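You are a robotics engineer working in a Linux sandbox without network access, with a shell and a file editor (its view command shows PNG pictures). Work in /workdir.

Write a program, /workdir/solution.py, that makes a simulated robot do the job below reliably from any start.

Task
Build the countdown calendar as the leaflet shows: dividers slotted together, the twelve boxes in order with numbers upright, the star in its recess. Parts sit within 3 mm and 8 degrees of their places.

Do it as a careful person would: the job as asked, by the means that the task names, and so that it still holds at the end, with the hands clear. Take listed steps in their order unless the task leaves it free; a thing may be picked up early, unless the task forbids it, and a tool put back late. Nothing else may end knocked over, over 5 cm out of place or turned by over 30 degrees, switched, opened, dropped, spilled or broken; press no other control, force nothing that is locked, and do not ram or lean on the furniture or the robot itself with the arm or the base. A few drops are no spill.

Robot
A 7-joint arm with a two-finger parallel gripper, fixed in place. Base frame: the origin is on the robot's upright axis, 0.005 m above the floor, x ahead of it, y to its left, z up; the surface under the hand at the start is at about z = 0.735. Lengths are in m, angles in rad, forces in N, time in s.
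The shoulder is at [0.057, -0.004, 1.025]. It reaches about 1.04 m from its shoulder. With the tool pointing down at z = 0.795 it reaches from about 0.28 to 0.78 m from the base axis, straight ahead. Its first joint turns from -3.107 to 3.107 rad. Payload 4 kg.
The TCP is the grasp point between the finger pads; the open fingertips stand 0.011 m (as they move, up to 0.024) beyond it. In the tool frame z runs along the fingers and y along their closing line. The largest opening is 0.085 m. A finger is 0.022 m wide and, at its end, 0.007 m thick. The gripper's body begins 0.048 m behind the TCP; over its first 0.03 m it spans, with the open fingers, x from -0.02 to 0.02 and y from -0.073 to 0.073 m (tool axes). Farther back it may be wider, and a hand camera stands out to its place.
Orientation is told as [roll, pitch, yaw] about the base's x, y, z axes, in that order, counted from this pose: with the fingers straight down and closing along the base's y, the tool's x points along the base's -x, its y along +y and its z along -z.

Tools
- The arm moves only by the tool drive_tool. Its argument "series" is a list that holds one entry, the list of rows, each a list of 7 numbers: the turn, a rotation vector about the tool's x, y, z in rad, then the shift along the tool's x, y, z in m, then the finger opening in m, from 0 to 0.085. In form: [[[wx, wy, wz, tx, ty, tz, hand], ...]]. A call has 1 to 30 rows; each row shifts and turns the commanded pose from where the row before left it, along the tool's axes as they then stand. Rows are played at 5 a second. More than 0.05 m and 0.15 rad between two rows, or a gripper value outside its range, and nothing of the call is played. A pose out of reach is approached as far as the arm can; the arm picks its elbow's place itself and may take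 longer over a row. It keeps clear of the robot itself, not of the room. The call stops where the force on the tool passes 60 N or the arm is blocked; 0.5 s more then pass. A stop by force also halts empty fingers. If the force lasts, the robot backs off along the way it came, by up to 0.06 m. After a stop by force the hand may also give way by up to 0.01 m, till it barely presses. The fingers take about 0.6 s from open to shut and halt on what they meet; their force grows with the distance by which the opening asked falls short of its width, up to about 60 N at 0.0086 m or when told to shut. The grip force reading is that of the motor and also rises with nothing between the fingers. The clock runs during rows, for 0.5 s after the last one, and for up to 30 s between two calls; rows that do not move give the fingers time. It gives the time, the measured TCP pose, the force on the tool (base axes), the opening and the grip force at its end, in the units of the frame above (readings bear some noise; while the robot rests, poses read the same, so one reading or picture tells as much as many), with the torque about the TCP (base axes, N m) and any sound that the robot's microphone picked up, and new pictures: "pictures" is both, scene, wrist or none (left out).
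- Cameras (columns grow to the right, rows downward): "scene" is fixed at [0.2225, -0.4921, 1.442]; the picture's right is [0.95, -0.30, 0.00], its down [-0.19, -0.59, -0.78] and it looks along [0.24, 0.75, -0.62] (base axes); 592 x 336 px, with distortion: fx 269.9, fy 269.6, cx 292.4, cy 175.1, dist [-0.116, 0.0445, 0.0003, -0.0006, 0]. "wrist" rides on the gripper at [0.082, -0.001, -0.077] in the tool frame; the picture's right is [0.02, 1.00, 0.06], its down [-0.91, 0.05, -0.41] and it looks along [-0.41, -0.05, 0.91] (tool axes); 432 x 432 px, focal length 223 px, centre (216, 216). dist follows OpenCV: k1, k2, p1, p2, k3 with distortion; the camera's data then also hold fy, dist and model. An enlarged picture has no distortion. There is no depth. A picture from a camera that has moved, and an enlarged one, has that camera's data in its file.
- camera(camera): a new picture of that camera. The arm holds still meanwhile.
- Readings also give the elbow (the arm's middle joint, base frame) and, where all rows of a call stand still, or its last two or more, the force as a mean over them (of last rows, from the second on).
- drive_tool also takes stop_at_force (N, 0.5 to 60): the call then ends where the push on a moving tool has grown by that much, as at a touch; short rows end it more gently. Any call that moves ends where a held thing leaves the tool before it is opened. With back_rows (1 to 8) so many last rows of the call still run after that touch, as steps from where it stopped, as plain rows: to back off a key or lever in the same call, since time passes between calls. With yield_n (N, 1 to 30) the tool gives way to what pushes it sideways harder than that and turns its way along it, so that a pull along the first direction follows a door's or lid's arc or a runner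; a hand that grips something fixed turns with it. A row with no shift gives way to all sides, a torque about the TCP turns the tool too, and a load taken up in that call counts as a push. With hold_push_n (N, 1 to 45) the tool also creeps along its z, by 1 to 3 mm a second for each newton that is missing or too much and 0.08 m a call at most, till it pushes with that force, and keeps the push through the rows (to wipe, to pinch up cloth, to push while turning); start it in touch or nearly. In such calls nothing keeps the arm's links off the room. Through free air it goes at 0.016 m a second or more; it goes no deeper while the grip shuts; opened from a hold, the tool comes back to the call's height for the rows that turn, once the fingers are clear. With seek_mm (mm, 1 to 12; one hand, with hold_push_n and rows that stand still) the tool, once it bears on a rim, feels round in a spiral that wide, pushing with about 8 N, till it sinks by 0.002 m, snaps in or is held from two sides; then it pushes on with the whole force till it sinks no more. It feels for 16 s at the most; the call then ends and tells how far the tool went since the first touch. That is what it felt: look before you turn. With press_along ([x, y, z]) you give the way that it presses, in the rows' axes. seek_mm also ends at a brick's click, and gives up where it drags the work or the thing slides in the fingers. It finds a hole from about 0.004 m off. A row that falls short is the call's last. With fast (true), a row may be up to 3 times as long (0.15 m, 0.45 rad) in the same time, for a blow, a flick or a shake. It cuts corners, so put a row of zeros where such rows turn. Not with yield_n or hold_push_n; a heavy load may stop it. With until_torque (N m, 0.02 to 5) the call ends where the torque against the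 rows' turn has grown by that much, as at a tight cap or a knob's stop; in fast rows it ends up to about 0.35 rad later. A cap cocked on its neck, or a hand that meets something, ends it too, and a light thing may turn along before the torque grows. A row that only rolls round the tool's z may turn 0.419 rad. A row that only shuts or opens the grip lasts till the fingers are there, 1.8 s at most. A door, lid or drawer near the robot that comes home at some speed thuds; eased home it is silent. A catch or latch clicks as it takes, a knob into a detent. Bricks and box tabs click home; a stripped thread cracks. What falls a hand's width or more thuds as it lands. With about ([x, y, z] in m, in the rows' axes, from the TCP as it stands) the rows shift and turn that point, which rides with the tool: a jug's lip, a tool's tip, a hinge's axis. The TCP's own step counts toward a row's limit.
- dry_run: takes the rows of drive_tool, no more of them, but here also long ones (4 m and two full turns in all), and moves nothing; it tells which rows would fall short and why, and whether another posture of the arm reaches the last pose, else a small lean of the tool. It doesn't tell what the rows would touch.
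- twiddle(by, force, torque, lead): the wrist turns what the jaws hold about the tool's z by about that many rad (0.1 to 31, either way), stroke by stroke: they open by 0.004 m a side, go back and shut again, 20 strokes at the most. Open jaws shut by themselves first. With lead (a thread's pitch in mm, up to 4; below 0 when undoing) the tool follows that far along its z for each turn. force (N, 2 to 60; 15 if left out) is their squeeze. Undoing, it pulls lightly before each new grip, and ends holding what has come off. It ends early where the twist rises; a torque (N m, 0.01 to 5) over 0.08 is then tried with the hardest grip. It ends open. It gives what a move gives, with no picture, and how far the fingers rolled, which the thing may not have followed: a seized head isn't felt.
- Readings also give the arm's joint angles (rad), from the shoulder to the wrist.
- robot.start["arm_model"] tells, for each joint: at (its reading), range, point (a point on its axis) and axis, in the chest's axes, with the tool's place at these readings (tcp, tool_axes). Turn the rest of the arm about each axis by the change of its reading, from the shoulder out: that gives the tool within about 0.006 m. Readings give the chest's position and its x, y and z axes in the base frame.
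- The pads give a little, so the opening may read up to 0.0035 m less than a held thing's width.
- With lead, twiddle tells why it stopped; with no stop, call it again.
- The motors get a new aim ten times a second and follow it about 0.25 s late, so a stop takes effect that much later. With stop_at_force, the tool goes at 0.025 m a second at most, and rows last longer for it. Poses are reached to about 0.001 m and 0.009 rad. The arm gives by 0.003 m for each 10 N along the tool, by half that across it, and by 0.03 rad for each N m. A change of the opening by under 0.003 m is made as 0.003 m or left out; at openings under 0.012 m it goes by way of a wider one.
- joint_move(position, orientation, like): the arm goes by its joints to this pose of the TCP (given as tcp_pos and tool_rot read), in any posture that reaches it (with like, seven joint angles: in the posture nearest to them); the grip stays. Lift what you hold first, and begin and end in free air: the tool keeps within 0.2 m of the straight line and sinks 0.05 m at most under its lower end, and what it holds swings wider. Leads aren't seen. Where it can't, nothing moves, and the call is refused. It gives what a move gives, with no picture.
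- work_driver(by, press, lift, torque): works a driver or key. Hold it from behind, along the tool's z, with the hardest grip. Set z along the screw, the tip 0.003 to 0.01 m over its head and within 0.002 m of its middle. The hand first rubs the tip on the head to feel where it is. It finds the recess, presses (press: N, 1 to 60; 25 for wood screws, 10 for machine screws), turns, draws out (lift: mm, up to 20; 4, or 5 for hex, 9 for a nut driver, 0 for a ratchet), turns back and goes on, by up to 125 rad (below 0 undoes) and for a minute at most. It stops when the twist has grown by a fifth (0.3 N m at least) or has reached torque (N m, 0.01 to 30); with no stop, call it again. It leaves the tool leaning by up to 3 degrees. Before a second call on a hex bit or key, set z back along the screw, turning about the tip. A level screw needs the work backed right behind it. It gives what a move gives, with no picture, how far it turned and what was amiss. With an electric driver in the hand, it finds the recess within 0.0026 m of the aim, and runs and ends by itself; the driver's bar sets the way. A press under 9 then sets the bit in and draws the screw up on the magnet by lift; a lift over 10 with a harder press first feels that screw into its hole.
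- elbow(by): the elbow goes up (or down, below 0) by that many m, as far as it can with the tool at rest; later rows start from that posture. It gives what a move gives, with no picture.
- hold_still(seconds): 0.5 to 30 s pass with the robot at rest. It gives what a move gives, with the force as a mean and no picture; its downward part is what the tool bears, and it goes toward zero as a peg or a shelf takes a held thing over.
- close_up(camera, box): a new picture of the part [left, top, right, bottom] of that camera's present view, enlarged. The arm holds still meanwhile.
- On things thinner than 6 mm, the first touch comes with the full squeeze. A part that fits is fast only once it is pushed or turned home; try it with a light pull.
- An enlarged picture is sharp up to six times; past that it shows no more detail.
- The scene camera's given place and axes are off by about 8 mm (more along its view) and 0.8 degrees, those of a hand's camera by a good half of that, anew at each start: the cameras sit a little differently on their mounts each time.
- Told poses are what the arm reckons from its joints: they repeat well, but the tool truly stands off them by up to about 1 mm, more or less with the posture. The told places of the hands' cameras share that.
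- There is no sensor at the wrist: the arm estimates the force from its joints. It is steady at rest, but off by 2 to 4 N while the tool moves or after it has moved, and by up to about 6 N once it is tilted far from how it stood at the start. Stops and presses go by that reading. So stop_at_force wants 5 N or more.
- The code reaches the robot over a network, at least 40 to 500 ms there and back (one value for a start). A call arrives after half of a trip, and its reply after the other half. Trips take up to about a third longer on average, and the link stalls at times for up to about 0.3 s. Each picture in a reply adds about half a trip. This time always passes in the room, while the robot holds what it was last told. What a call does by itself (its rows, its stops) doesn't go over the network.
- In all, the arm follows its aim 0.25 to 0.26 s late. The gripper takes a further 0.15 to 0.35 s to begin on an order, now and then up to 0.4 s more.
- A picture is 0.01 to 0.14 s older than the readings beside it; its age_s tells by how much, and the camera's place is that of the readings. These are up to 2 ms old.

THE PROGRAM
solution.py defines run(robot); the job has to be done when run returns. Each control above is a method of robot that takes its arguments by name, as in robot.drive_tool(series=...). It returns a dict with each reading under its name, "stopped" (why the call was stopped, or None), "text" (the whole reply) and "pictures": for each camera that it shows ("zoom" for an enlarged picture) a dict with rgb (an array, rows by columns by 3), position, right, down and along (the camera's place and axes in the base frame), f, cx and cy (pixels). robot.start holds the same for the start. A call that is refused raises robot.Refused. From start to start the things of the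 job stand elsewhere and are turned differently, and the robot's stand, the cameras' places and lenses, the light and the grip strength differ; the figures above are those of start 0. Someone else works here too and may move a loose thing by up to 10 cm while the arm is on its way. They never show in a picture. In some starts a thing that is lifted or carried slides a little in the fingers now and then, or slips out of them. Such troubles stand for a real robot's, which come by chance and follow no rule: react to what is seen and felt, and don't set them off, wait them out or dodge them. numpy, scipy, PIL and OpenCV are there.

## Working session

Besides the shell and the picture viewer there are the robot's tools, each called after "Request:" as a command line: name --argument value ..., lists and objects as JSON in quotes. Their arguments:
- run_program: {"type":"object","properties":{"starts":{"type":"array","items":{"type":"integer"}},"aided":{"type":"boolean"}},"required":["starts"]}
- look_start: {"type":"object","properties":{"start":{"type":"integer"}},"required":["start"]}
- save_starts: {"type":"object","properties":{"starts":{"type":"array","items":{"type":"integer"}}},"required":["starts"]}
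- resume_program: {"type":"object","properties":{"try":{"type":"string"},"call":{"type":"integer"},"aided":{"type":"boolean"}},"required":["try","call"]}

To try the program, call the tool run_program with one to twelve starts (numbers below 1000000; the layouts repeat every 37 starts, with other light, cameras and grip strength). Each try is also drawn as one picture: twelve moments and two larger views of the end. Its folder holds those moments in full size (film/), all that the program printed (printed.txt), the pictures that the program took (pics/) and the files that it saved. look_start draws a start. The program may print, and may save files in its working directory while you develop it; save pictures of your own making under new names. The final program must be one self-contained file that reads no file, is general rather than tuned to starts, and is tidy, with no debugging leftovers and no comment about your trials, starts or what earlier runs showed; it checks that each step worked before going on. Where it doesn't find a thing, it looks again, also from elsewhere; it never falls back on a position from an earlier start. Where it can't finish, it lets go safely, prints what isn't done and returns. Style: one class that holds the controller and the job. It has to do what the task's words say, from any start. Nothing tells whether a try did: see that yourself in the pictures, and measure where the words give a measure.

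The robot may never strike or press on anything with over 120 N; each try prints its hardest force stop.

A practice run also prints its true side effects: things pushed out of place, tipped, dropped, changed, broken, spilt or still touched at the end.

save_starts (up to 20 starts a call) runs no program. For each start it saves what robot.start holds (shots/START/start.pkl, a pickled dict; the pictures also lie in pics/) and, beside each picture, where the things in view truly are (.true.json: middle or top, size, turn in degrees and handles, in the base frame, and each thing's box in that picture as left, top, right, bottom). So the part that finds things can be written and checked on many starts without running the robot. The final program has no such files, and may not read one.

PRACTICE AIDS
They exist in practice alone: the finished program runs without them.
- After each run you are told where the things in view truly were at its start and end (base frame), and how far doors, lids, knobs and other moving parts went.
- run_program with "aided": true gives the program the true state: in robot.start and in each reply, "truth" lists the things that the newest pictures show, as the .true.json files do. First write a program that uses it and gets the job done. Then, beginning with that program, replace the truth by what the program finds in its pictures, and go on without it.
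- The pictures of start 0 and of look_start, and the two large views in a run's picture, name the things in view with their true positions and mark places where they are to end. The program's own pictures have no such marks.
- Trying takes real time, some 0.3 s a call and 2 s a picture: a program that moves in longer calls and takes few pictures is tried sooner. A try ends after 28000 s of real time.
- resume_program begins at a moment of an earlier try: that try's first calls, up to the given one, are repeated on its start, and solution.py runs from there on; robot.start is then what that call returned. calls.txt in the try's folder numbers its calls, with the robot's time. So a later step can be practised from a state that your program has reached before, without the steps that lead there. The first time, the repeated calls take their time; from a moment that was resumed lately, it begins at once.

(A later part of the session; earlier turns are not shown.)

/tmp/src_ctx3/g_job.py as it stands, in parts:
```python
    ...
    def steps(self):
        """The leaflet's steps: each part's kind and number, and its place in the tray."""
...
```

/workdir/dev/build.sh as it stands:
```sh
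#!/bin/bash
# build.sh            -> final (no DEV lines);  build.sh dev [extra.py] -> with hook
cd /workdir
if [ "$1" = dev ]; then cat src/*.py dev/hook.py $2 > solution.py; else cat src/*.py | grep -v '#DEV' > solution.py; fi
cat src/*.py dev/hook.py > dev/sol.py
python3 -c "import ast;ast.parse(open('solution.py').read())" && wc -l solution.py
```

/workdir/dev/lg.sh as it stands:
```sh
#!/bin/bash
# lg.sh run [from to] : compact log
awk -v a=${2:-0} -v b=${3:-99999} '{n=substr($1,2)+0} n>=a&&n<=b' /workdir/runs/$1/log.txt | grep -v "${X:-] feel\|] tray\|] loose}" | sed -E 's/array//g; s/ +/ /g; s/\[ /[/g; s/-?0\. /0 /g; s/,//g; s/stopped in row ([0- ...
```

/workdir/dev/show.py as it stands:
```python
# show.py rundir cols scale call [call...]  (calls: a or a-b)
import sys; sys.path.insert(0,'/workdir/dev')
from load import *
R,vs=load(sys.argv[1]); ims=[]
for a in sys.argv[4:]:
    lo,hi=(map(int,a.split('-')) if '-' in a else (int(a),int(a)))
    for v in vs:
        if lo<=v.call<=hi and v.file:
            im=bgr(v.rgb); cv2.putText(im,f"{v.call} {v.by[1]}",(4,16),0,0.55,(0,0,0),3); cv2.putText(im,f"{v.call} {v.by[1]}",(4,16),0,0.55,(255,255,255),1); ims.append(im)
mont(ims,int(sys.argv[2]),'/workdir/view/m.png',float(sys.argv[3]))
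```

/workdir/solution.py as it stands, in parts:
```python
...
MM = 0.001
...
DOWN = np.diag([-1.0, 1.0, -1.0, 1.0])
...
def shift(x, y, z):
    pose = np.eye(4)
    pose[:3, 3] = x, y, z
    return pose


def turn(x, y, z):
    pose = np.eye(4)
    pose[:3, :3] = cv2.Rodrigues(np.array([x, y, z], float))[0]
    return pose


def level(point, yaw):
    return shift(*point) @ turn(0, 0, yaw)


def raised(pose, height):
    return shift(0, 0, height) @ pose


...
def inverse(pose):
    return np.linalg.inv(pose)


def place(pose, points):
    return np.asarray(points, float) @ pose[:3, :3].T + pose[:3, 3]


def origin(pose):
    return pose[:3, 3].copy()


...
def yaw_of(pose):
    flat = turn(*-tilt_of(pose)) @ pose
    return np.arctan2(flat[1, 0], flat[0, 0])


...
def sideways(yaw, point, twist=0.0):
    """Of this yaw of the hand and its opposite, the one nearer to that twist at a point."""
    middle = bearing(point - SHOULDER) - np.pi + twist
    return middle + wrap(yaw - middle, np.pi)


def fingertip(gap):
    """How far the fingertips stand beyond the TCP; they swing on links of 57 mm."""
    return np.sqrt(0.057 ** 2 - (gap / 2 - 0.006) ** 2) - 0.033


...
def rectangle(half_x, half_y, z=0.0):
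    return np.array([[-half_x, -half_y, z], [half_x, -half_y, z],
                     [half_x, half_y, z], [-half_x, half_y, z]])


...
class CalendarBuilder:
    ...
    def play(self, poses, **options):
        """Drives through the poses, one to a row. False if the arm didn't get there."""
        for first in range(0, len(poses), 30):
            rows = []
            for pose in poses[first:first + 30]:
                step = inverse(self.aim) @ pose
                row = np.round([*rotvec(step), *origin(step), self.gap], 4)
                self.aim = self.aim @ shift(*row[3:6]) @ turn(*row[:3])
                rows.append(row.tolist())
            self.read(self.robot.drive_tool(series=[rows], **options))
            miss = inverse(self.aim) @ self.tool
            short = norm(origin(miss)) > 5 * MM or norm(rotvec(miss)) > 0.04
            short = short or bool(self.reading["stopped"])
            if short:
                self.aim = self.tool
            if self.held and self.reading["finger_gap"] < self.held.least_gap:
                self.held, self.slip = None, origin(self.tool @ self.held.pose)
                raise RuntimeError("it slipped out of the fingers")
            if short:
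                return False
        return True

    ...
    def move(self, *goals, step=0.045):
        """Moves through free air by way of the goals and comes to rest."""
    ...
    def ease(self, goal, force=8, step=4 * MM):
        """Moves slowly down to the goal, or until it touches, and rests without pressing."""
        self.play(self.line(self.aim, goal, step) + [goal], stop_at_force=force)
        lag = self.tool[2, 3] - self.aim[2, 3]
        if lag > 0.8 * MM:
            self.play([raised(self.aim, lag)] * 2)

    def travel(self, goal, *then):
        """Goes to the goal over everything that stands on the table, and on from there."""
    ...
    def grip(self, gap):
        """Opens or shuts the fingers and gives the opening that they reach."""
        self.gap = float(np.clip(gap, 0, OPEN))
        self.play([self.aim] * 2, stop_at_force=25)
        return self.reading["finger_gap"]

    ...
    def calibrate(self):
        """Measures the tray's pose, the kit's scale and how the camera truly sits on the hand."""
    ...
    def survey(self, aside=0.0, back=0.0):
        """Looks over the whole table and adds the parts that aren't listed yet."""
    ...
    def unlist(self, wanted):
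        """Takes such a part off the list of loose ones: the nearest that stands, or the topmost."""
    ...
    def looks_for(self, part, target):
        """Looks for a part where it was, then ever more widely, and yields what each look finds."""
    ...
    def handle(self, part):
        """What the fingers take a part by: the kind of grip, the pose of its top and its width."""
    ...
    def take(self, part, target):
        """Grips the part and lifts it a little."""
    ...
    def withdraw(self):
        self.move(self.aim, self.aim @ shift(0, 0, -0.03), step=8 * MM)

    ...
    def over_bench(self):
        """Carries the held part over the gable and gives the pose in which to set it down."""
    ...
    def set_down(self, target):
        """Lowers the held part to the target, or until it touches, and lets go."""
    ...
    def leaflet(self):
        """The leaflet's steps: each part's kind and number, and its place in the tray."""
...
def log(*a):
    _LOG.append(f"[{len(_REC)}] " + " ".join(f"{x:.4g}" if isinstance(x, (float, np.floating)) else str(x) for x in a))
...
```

View /workdir/view/m.png

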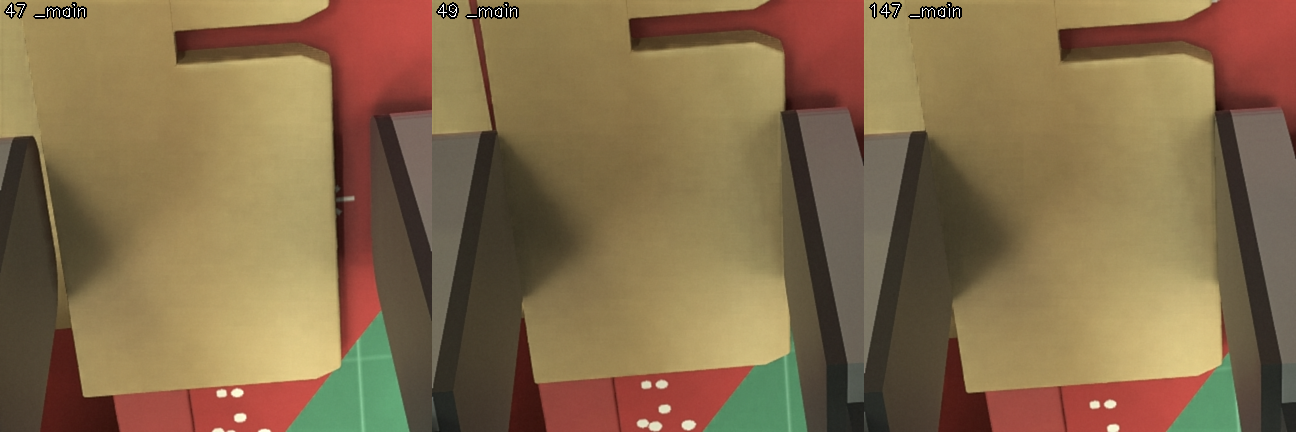

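```bash
cd /workdir
cat > /tmp/x1.py <<'EOF'
def _main(b):
    b.calibrate(); b.steps=b.leaflet(); b.survey()
    step=b.steps[2]; part=b.unlist(step); target=b.tray@step.spot
    def look():
        s=next(filter(None,b.looks_for(part,target))); part.pose,part.views=s.pose,s.views
    look(); b.take(part,target); b.held.upright=False; T=shift(*b.tray[:3,1]*0.012)@b.over_bench(); b.move(raised(T,0.015)@inverse(b.held.pose)); b.set_down(T); b.withdraw()
    b.slip=origin(part.pose)
    for pitch,roll,press,push,sq,x in VAR:
        look(); kind,top,width=b.handle(part)
        flip=sideways(yaw_of(top),origin(top))-yaw_of(top)
        ground=level([*top[:2,3],b.tray[2,3]],yaw_of(top))@shift(x*MM,0,0)
        grasp=ground@turn(roll,0,0)@turn(0,0,flip)@turn(0,pitch,0)@shift(-9*MM*np.sign(pitch),0,fingertip(width))@DOWN; b.gap=width+6*MM
        grasp=raised(grasp,b.tray[2,3]-place(grasp,rectangle(11*MM,width/2+7*MM,fingertip(width)))[:,2].min())
        b.travel(raised(grasp,0.02)); b.ease(raised(grasp,-4*MM)); g=b.tool[2,3]
        b.play([raised(b.aim,g-b.aim[2,3]-press*MM)]*2)
        if push: b.gap=width-sq*MM; g0=b.gap; b.gap=width+6*MM; b.play([b.aim]*8,hold_push_n=push); b.gap=g0; b.play([b.aim]*3); b.aim=raised(b.tool,-push*0.7*MM)
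        else: b.grip(width-sq*MM)
        r=b.reading; z2=b.tool[2,3]
        b.play([raised(b.aim,k*2*MM) for k in range(1,5+int(push*0.35+press/2))]); b.play([b.aim]*5); r2=b.reading; z3=b.tool[2,3]
        log("TRY",(pitch,roll,press,push,sq,x),"gnd",round((g-grasp[2,3])*1000,1),"closed",(z2-g)*1000,r["force"][2],round((r["finger_gap"]-width)*1000,1),r["grasp_force"],"lifted",(z3-g)*1000,r2["grasp_force"])
        b.aim=b.tool; b.ease(raised(b.aim,g-z3+0.001)); b.grip(width+5*MM); b.move(raised(b.aim,0.02))
VAR=[(0.4,0,1,0,3,32),(0.8,0,1,0,3,32),(1.0,0,1,0,3,32),(0.8,0,4,0,3,32),(0.15,0,2,0,3,32),(0,-0.025,2,0,3,36),(0,0.02,2,0,3,36),(0,0,10,0,3,36),(0,0,18,0,3,36),(0,0,18,0,6,36),(0,0,2,0,3,36),(0,0,0,10,3,36)]
EOF
dev/build.sh dev /tmp/x1.py; sed -i 's/short = norm(origin(miss)) > 5 \* MM or norm(rotvec(miss)) > 0.04/short = norm(origin(miss)) > 25 * MM or norm(rotvec(miss)) > 0.1/' solution.py
```

```text
1676 solution.py
```

Request:
run_program --starts '[86,40]'

```text
start 86: the program ran to its end; ended at 428 s after 250 calls; force stops 0; side effects: none; picture: runs/027_start86/film.png
truly, at the start (base frame, m): long divider middle [0.426, 0.616, 0.767], turned 132.0 degrees; long divider middle [0.446, 0.634, 0.767], turned 129.0 degrees; short divider middle [0.667, 0.255, 0.767], turned 129.0 degrees; short divider middle [0.7, 0.282, 0.767], turned 129.0 degrees; short divider middle [0.715, 0.31, 0.767], turned 133.0 degrees; green countdown box middle [0.632, 0.14, 0.773], turned 107.0 degrees; white countdown box middle [0.329, 0.608, 0.773], turned 71.0 degrees; gold countdown box middle [0.824, 0.196, 0.773], turned -92.0 degrees; pink countdown box middle [0.574, 0.172, 0.773], turned 132.0 degrees; blue countdown box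 middle [0.382, 0.352, 0.773], turned -154.0 degrees; red countdown box middle [0.598, 0.277, 0.773], turned -67.0 degrees; teal countdown box middle [0.24, 0.69, 0.767], turned 64.0 degrees; cream countdown box middle [0.272, 0.458, 0.773], turned -3.0 degrees; yellow countdown box middle [0.473, 0.257, 0.773], turned 78.0 degrees; purple countdown box middle [0.41, 0.523, 0.773], turned -89.0 degrees; silver countdown box middle [0.618, 0.212, 0.773], turned 107.0 degrees
truly, at the end (base frame, m): long divider middle [0.426, 0.617, 0.767], turned 132.0 degrees; long divider middle [0.446, 0.634, 0.767], turned 129.0 degrees; short divider middle [0.625, 0.481, 0.759], turned 118.0 degrees; short divider middle [0.7, 0.282, 0.767], turned 129.0 degrees; short divider middle [0.715, 0.31, 0.767], turned 133.0 degrees; green countdown box middle [0.632, 0.14, 0.773], turned 107.0 degrees; white countdown box middle [0.329, 0.608, 0.773], turned 71.0 degrees; gold countdown box middle [0.824, 0.197, 0.773], turned -92.0 degrees; pink countdown box middle [0.574, 0.172, 0.773], turned 132.0 degrees; blue countdown box middle [0.382, 0.353, 0.773], turned -154.0 degrees; red countdown box middle [0.599, 0.278, 0.773], turned -67.0 degrees; teal countdown box middle [0.24, 0.69, 0.767], turned 64.0 degrees; cream countdown box middle [0.272, 0.459, 0.773], turned -3.0 degrees; yellow countdown box middle [0.474, 0.258, 0.773], turned 78.0 degrees; purple countdown box middle [0.411, 0.523, 0.773], turned -89.0 degrees; silver countdown box middle [0.619, 0.212, 0.773], turned 107.0 degrees

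start 40: the program ran to its end; ended at 360 s after 241 calls; force stops 0; side effects: none; picture: runs/027_start40/film.png
truly, at the start (base frame, m): long divider middle [0.449, 0.578, 0.764], turned 122.0 degrees; long divider middle [0.495, 0.607, 0.764], turned 122.0 degrees; short divider middle [0.667, 0.178, 0.764], turned 122.0 degrees; short divider middle [0.705, 0.201, 0.764], turned 122.0 degrees; short divider middle [0.742, 0.225, 0.764], turned 122.0 degrees; green countdown box middle [0.388, 0.359, 0.77], turned 119.0 degrees; white countdown box middle [0.496, 0.137, 0.77], turned -87.0 degrees; gold countdown box middle [0.462, 0.189, 0.77], turned 115.0 degrees; pink countdown box middle [0.585, 0.022, 0.77], turned 9.0 degrees; blue countdown box middle [0.316, 0.427, 0.77], turned 119.0 degrees; red countdown box middle [0.306, 0.496, 0.77], turned 105.0 degrees; teal countdown box middle [0.239, 0.507, 0.77], turned -37.0 degrees; cream countdown box middle [0.645, -0.009, 0.77], turned -37.0 degrees; yellow countdown box middle [0.452, 0.478, 0.77], turned -23.0 degrees; purple countdown box middle [0.357, 0.535, 0.77], turned -122.0 degrees; silver countdown box middle [0.235, 0.577, 0.77], turned -144.0 degrees
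truly, at the end (base frame, m): long divider middle [0.449, 0.578, 0.764], turned 122.0 degrees; long divider middle [0.495, 0.606, 0.764], turned 122.0 degrees; short divider middle [0.628, 0.418, 0.784], turned 124.0 degrees; short divider middle [0.704, 0.201, 0.764], turned 122.0 degrees; short divider middle [0.742, 0.224, 0.764], turned 122.0 degrees; green countdown box middle [0.388, 0.359, 0.77], turned 119.0 degrees; white countdown box middle [0.496, 0.137, 0.77], turned -87.0 degrees; gold countdown box middle [0.461, 0.189, 0.77], turned 115.0 degrees; pink countdown box middle [0.584, 0.021, 0.77], turned 9.0 degrees; blue countdown box middle [0.316, 0.427, 0.77], turned 119.0 degrees; red countdown box middle [0.306, 0.496, 0.77], turned 105.0 degrees; teal countdown box middle [0.239, 0.507, 0.77], turned -37.0 degrees; cream countdown box middle [0.644, -0.009, 0.77], turned -37.0 degrees; yellow countdown box middle [0.451, 0.478, 0.77], turned -23.0 degrees; purple countdown box middle [0.357, 0.535, 0.77], turned -122.0 degrees; silver countdown box middle [0.235, 0.578, 0.77], turned -144.0 degrees
```

```bash
cd /workdir && grep -h "TRY\|Error" runs/027_start86/log.txt runs/027_start40/log.txt
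```

```text
[70] TRY (0.4, 0, 1, 0, 3, 32) gnd -0.1 closed 0.5 2.9 -0.1 19 lifted 6.8 18.7
[84] TRY (0.8, 0, 1, 0, 3, 32) gnd 0.2 closed 0.4 2.3 -0.2 5.2 lifted 6.2 5.5
[97] TRY (1.0, 0, 1, 0, 3, 32) gnd 2.4 closed 0.4 0 -2.5 0.4 lifted 6.4 0.1
[111] TRY (0.8, 0, 4, 0, 3, 32) gnd -0.1 closed 0.4 6.6 -0.1 18.9 lifted 7.6 18.8
[125] TRY (0.15, 0, 2, 0, 3, 32) gnd 0.1 closed 0.6 2.8 -0.1 18.9 lifted 8.3 18.2
[139] TRY (0, -0.025, 2, 0, 3, 36) gnd 0 closed 0.5 3.6 -0.1 4.4 lifted 7.5 0.1
[154] TRY (0, 0.02, 2, 0, 3, 36) gnd -1.2 closed 1 7.3 -0.1 4.9 lifted 8.2 4.7
[168] TRY (0, 0, 10, 0, 3, 36) gnd -0 closed 3 16.2 -5.6 14.4 lifted 3.2 0
[183] TRY (0, 0, 18, 0, 3, 36) gnd 0.2 closed 0.4 23.9 -0.1 19.9 lifted 3.3 0.1
[208] TRY (0, 0, 18, 0, 6, 36) gnd 0.1 closed 0.5 21.8 -0.1 18.9 lifted 3.8 0
[223] TRY (0, 0, 2, 0, 3, 36) gnd -0.2 closed 1.6 4.5 -0.8 3.6 lifted 5.6 0
[247] TRY (0, 0, 0, 10, 3, 36) gnd -4.4 closed 0.1 0.6 -3.7 0.1 lifted 13.4 0.1
[69] TRY (0.4, 0, 1, 0, 3, 32) gnd -0.4 closed 0.8 5 -0.1 20.3 lifted 6.8 20.7
[83] TRY (0.8, 0, 1, 0, 3, 32) gnd -0 closed 0.4 5.3 -0.1 20.5 lifted 6.8 20.5
[97] TRY (1.0, 0, 1, 0, 3, 32) gnd -0.3 closed 0.2 5.4 -0.1 20.8 lifted 6.2 20.7
[111] TRY (0.8, 0, 4, 0, 3, 32) gnd -0.4 closed 0.5 9.5 -0.1 19.5 lifted 8.4 20.1
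[125] TRY (0.15, 0, 2, 0, 3, 32) gnd -0.3 closed 1.2 5.9 -0.1 20.2 lifted 7.7 20.1
[139] TRY (0, -0.025, 2, 0, 3, 36) gnd -0.2 closed 3.1 9.8 -5.1 5 lifted 7.7 0
[154] TRY (0, 0.02, 2, 0, 3, 36) gnd -0.3 closed 3.1 1.9 -2.9 0 lifted 13 0
[169] TRY (0, 0, 10, 0, 3, 36) gnd -0.3 closed 0.6 14.4 0.5 20.1 lifted 7.7 20.3
[183] TRY (0, 0, 18, 0, 3, 36) gnd -0.1 closed 0.3 24.1 -0.1 19.6 lifted 3.3 0.4
[198] TRY (0, 0, 18, 0, 6, 36) gnd -0.3 closed 0.6 23.2 -0.1 26.4 lifted 3.9 0.4
[213] TRY (0, 0, 2, 0, 3, 36) gnd -0.4 closed 1 2.7 -2.3 0 lifted 11.2 0.1
[238] TRY (0, 0, 0, 10, 3, 36) gnd -0.3 closed 0.3 13.1 -0.1 20.1 lifted 5.6 19.2
```

```bash
cd /workdir
grep -h "] under" runs/025*/log.txt | sed -E 's/ +/ /g'; X=zzz dev/lg.sh 025_start44 47 66 | cut -c1-130; python3 dev/show.py runs/025_start44 3 1 50-57
```

```text
[81] under [ 0.37 -0.07 0.18 0.17 -0.05 -0.11] [0.8, -0.6, 2.1]
[144] under [ 0.1 0.11 0.09 0.06 -0.03 0.33] [0.6, -1.1, 1.0]
[267] under [-0.3 -0.54 -0.06 0.23 0.22 -0.04] [0.4, -0.7, 2.0]
[391] under [-0.36 0.17 0.39 -0.23 0.05 0.04] [-0.8, 0.0, -0.4]
[102] under [ 0.02 0.29 0.14 -0.23 0. 0.15] [-0.6, 0.3, 2.1]
[81] under [ 0.33 0.01 -0.02 -0.06 -0.22 -0.12] [-1.7, 0.8, 2.0]
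[47] DROP long 0 4 8
[49] TROUBLE it slipped out of the fingers [-38.72 28.26 78.04 0 0.06 0 ]
[57] fallen 0.1178 [0.57 48.54 -5.95 -36.66 -38.25 -150.04]
[61] look long None
[61] fallen 0.1158 [28.52 47.83 -4.29 -34.2 32.11 28.9 ]
[65] look long None
[65] fallen 0.1248 [33.58 57.55 -25.83 -29.27 30.81 25.34]
```

View /workdir/view/m.png

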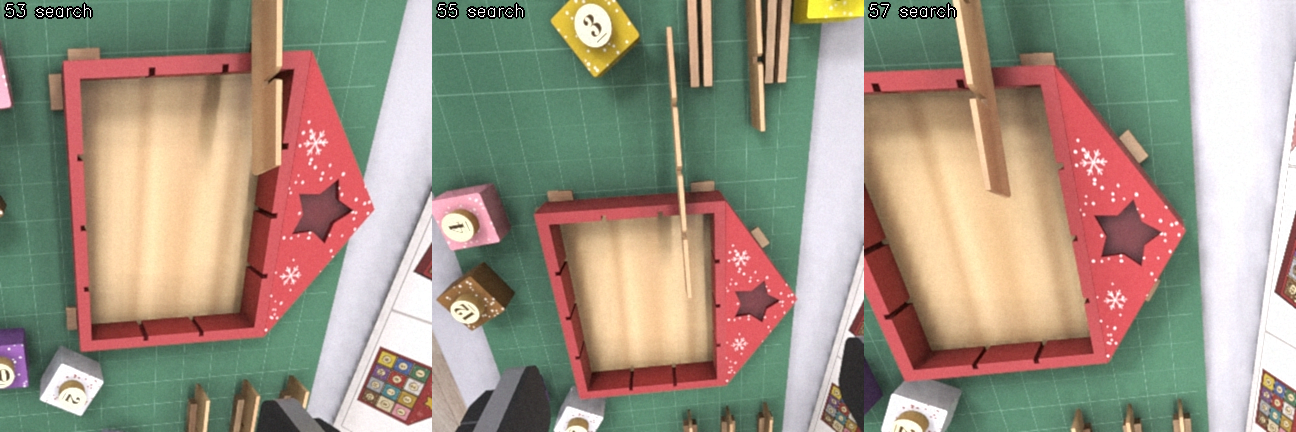

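```bash
cd /workdir && wc -l src/*.py && cat dev/build.sh && cat src/a_head.py src/b_geometry.py
```

```text
  128 src/a_head.py
  177 src/b_geometry.py
  159 src/c_vision.py
  235 src/d_parts.py
  230 src/e_control.py
  249 src/f_find.py
  429 src/g_job.py
 1607 total
#!/bin/bash
# build.sh            -> final (no DEV lines);  build.sh dev [extra.py] -> with hook
cd /workdir
if [ "$1" = dev ]; then cat src/*.py dev/hook.py $2 > solution.py; else cat src/*.py | grep -v '#DEV' > solution.py; fi
cat src/*.py dev/hook.py > dev/sol.py
python3 -c "import ast;ast.parse(open('solution.py').read())" && wc -l solution.py
"""Builds the countdown calendar: long dividers, short dividers, boxes 1 to 12, star.

Poses are 4 x 4 matrices in the base frame. Every part's own frame lies in the middle of
its top face, with z up. Sizes are those of a kit of scale 1; the scale is measured.
"""
from collections import namedtuple
from contextlib import suppress
from functools import cache
from itertools import product
from types import SimpleNamespace

import cv2
import numpy as np
from numpy.lib.stride_tricks import sliding_window_view
from scipy.ndimage import gaussian_filter1d, median_filter, minimum_filter
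from scipy.optimize import least_squares
from scipy.spatial.transform import Rotation

MM = 0.001
UP = np.array([0.0, 0.0, 1.0])

# The robot.
DOWN = np.diag([-1.0, 1.0, -1.0, 1.0])
SHOULDER = np.array([0.06, 0.0, 1.025])
WRIST = 0.3095
EASY_REACH = 0.72
FULL_REACH = 0.726
UTMOST_REACH = 0.731
OPEN = 0.085
TABLE_GUESS = 0.74
# The outermost points of the camera, the knuckles and the wrist, in the tool's axes.
HAND = np.array([*product([0.1], [-0.045, 0.045], [-0.075]),
                 *product([-0.02, 0.02], [-0.07, 0.07], [-0.05]),
                 *product([-0.047, 0.047], [-0.047, 0.047], [-0.12])])

# The kit. The tray's x runs along its rows and its y towards the gable.
PITCH = 44 * MM
TRAY_INNER = (86.7 * MM, 64.7 * MM)
TRAY_OUTER = (95.7 * MM, 73.7 * MM)
TRAY_APEX = 139.8 * MM
TRAY_HEIGHT = 34 * MM
RECESS_Y = 100.7 * MM
RECESS_RADII = (23.6 * MM, 13.5 * MM)
RECESS_DEPTH = 5 * MM
STAR_RADII = (22 * MM, 12.5 * MM)
STAR_HEIGHT = 18 * MM
BOX_HALF = 19.78 * MM
BOX_ROUNDING = 0.982
BOX_HEIGHT = 42 * MM
KNOB_RADIUS = 10.95 * MM
KNOB_HEIGHT = 12 * MM
DIVIDER_LENGTH = {"long": 180 * MM, "short": 136 * MM}
DIVIDER_SLOTS = {"long": (-PITCH, 0.0, PITCH), "short": (-PITCH / 2, PITCH / 2)}
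SLOT_MOUTH = 6.3 * MM
DIVIDER_HEIGHT = 30 * MM
DIVIDER_THICKNESS = 3 * MM
MAT_THICKNESS = 6 * MM
HOLDER_HEIGHT = 9.5 * MM

# For each kind of part: its height, how deep it sits in the tray, how many turns of it look
# alike, how wide it is between the fingers, how far they reach down its sides and by how much
# they squeeze it. The boxes are light cartons, which a hard grip would crush.
Kind = namedtuple("Kind", "height sunk symmetry width bite squeeze")
KINDS = {
    "long": Kind(DIVIDER_HEIGHT, DIVIDER_HEIGHT, 2, DIVIDER_THICKNESS, 17 * MM, 3 * MM),
    "short": Kind(DIVIDER_HEIGHT, DIVIDER_HEIGHT, 2, DIVIDER_THICKNESS, 17 * MM, 3 * MM),
    "box": Kind(BOX_HEIGHT, BOX_HEIGHT - KNOB_HEIGHT, 1, 2 * KNOB_RADIUS, 9.7 * MM, 3 * MM),
    "star": Kind(STAR_HEIGHT, RECESS_DEPTH, 5, 39.2 * MM, 10.5 * MM, 4 * MM),
}
# A divider that lies on its face is taken by its long edges.
FLAT = Kind(DIVIDER_THICKNESS, 0.0, 1, DIVIDER_HEIGHT, DIVIDER_THICKNESS, 3 * MM)
# To be stood up again, it is laid on the gable with its top edge so far over the cells, and
# the hand leans by so much to get a finger under that edge.
OVERHANG = 9.5 * MM
SCOOP_LEAN = 0.87

# The numbers on the knobs, a character to the millimetre, from bare to full ink.
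INK = ".-+o#"
NUMBERS = """
......--++....... ......-----...... ......-----...... ........---......
......-o##-...... .....+o-.o#+..... .....+o--oo+..... .......-o#o......
.......o##-...... ....-##-.+#o-.... ....-#o-.o#o..... .......-o#o......
.......o#o-...... .....o#-.+##-.... ....-oo-.o#o..... ......--o#o......
.......o##-...... .....--..o#o..... .....--.-oo-..... ......-.o#o......
.......o##-...... ........-oo-..... .......-+o-...... .....-..o#o......
.......o#o-...... ........+o-...... ........-oo+..... .....-..o#o......
.......o##-...... .......++...-.... .........+##-.... ....-...o#o.-....
.......o##-...... ......+-...--.... ....-oo..+##+.... ....----o#o--....
.......o##-...... .....+oooooo-.... ....-#o-.+##-.... ........o#o--....
.......o##-...... .....o######-.... ....-o+..+#+..... ........o#o......
......--++-...... .....+++++++..... .....----+-...... .......-+++-.....
................. ................. ................. .................
.....-------..... .....-------..... .....-------..... .....-------.....
....---------.... ....---------.... ....---------.... ....---------....

.....---......... .......----...... .....-------..... ......-----......
.....+##ooo+..... ......+o-.+o-.... .....+######-.... .....+o+.+o+.....
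.....-+o###-..... .....+#+..o#+.... .....+#ooooo-.... ....-##-.+##-....
.....-..--+...... ....-##+..oo-.... .....+-...-+..... ....+##-.-##-....
.....-........... ....+##-.-+-..... ..........+-..... ....-o#-.+#o-....
.....---+o+...... ....+##+-+oo-.... .........++...... .....-o+-+o-.....
.........o#+..... ....+##-.-##+.... ........+o....... .....+o+-+o+.....
.........o##-.... ....+##-..o#o.... .......-o+....... ....+#o-.-##+....
....-oo-.o##-.... ....+##-..o#o.... ......-oo-....... ....o#o..-o#o....
....-#o-.o#o..... ....-##-.-##+.... ......+#o........ ....+#o-.-##+....
....-o+.-oo-..... .....+#+.-oo-.... ......+#o........ ....-oo-.-oo-....
.....----+-...... ......-----...... .......++........ .....-+---+-.....
................. ................. ................. .................
.....-------..... .....-------..... .....-------..... .....-------.....
....---------.... ....---------.... ....---------.... ....---------....

......-----...... ..-+-.....----... ...--+-...--+-... ..--+-...-----...
.....+o+.+o+..... .-o#o...-o+.-o+.. ...-o#o...+##+... ..-o#o..-o-.+#+..
....+##-.-##-.... ..o#o..-o#-..o#+. ....o#o...+##+... ..-##o..o#+.-##-.
....o##-.-##+.... ..o#o..+##-..+#o- ....o#o...+##+... ...o#o..+#+.-##-.
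....o##-.-##o.... ..o#o..+##-..+##- ....o#o...+##+... ..-o#o...-..+#o-.
....+##-.-##o.... ..o#o..o##-..+##+ ....o#o...+##+... ..-o#o......oo-..
....-o#-.+##o.... ..o#o..o##-..+##+ ....o#o...+##+... ..-o#o.....+o-...
.....-++--##+.... ..o#o..+##-..+##- ....o#o...+##+... ..-##o....-+...-.
....-o+..-##-.... ..o#o..+##-..+##- ....o#o...+##+... ..-o#o...--...-+.
....+#o..+#o..... ..o#o..-o#-..+#o. ....o#o...-##+... ..-##o..+oooooo+.
....-#+..oo-..... ..o#o...+o+..oo-. ...-o#o...+##+... ..-##o..o######+.
.....----+-...... .-+++-...------.. ...-+++-.--++-... ..-+++-.-++++++-.
................. ................. ................. .................
.....-------..... .....-------..... .....-------..... .....-------.....
....---------.... ....---------.... ....---------.... ....---------....
"""


# ---------------------------------------------------------------- geometry

def shift(x, y, z):
    pose = np.eye(4)
    pose[:3, 3] = x, y, z
    return pose


def turn(x, y, z):
    pose = np.eye(4)
    pose[:3, :3] = cv2.Rodrigues(np.array([x, y, z], float))[0]
    return pose


def level(point, yaw):
    return shift(*point) @ turn(0, 0, yaw)


def raised(pose, height):
    return shift(0, 0, height) @ pose


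def turned_about(pose, point, rotvec):
    return shift(*point) @ turn(*rotvec) @ shift(*-np.asarray(point)) @ pose


def inverse(pose):
    return np.linalg.inv(pose)


def place(pose, points):
    return np.asarray(points, float) @ pose[:3, :3].T + pose[:3, 3]


def origin(pose):
    return pose[:3, 3].copy()


def rotvec(pose):
    return Rotation.from_matrix(pose[:3, :3]).as_rotvec()


def norm(vector):
    return np.linalg.norm(vector, axis=-1)


def unit(vector):
    return vector / np.maximum(norm(vector), 1e-12)[..., None]


def wrap(angle, period=2 * np.pi):
    return (angle + period / 2) % period - period / 2


def tilt_of(pose):
    """The level rotation vector that takes the vertical to the pose's z."""
    return unit(np.cross(UP, pose[:3, 2])) * np.arccos(np.clip(pose[2, 2], -1, 1))


def tipped(pose):
    return pose[2, 2] < 0.95


def yaw_of(pose):
    flat = turn(*-tilt_of(pose)) @ pose
    return np.arctan2(flat[1, 0], flat[0, 0])


def wrist_of(tool):
    """The wrist's centre, from the shoulder."""
    return place(tool, [0, 0, -WRIST]) - SHOULDER


def bearing(vector):
    return np.arctan2(vector[1], vector[0])


def twist_of(tool):
    """About how far the last joint stands from the middle of its range."""
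    return wrap(yaw_of(tool @ DOWN) - bearing(wrist_of(tool)) + np.pi)


def leaned(tool, pivot, reach=EASY_REACH):
    """The tool pose, leaned about the pivot no more than the arm's reach demands."""
    axis = unit(np.cross(wrist_of(tool), UP))
    for angle in np.arange(0, 0.9, 0.01):
        pose = turned_about(tool, pivot, axis * angle)
        if norm(wrist_of(pose)) <= reach:
            break
    return pose


def drawn_in(tool):
    """The tool pose, shifted towards the shoulder no more than the arm's reach demands."""
    wrist = wrist_of(tool)
    return shift(*unit(wrist) * min(0, UTMOST_REACH - norm(wrist))) @ tool


def sideways(yaw, point, twist=0.0):
    """Of this yaw of the hand and its opposite, the one nearer to that twist at a point."""
    middle = bearing(point - SHOULDER) - np.pi + twist
    return middle + wrap(yaw - middle, np.pi)


def fingertip(gap):
    """How far the fingertips stand beyond the TCP; they swing on links of 57 mm."""
    return np.sqrt(0.057 ** 2 - (gap / 2 - 0.006) ** 2) - 0.033


# ---------------------------------------------------------------- shapes
# A shape is a list of flat outlines, each running anticlockwise round its face.

def rectangle(half_x, half_y, z=0.0):
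    return np.array([[-half_x, -half_y, z], [half_x, -half_y, z],
                     [half_x, half_y, z], [-half_x, half_y, z]])


def ring(radii, corners):
    angle = np.pi / 2 + np.arange(corners) * 2 * np.pi / corners
    radius = np.resize(radii, corners)
    return np.stack([radius * np.cos(angle), radius * np.sin(angle), 0 * angle], 1)


def prism(top, height):
    foot = top - UP * height
    sides = [np.array([top[i], top[i - 1], foot[i - 1], foot[i]]) for i in range(len(top))]
    return [top, foot[::-1], *sides]


def tray_outlines():
    """The rim's outline, then its two holes."""
    house = np.insert(rectangle(*TRAY_OUTER), 3, [0, TRAY_APEX, 0], axis=0)
    return [house, rectangle(*TRAY_INNER)[::-1], ring(RECESS_RADII, 10)[::-1] + [0, RECESS_Y, 0]]


def outlines(kind):
    if kind == "tray":
        return tray_outlines()
    if kind == "star":
        return prism(ring(STAR_RADII, 10), STAR_HEIGHT)[:2]
    if kind == "box":
        lid = rectangle(BOX_HALF, BOX_HALF, -KNOB_HEIGHT)
        return [ring(KNOB_RADIUS, 36), *prism(lid, BOX_HEIGHT - KNOB_HEIGHT)]
    half = DIVIDER_LENGTH[kind] / 2
    mouths = [slot + side * SLOT_MOUTH / 2
              for slot in DIVIDER_SLOTS[kind] for side in (-1, 1) if kind == "long"]
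    tops = [rectangle((b - a) / 2, DIVIDER_THICKNESS / 2) + [(a + b) / 2, 0, 0]
            for a, b in np.reshape([-half, *mouths, half], (-1, 2))]
    return tops + prism(rectangle(half, DIVIDER_THICKNESS / 2), DIVIDER_HEIGHT)[1:]


def edge_model(kind, scale):
    """Points along a shape's edges, each with its edge's direction and a point on its face."""
    spacing = {"tray": 4 * MM, "star": 2 * MM}.get(kind, 3 * MM)
    rows = []
    for face, corners in enumerate(outlines(kind)):
        following = np.roll(corners, -1, axis=0)
        normal = unit(np.cross(corners, following).sum(0))
        if kind == "tray":
            face, normal = 0, UP
        for a, b in zip(corners, following):
            count = max(1, int(norm(b - a) / spacing) - 1)
            inward = np.cross(normal, unit(b - a))
            inward *= min(3.5 * MM, (corners.mean(0) - a) @ inward)
            if kind == "box" and a[2] != b[2]:
                a, b = np.array([a, b]) * [BOX_ROUNDING, BOX_ROUNDING, 1]
            for share in np.arange(1, count + 1) / (count + 1):
                point = (a + (b - a) * share) * scale
                rows.append([*point, *point + inward, *unit(b - a), *normal, face])
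    points, inside, along, normals, faces = np.split(np.array(rows), [3, 6, 9, 12], axis=1)
    return SimpleNamespace(points=points, inside=inside, along=along, normals=normals,
                           faces=faces[:, 0].astype(int))


def subset(model, keep):
    return SimpleNamespace(**{name: values[keep] for name, values in vars(model).items()})
```

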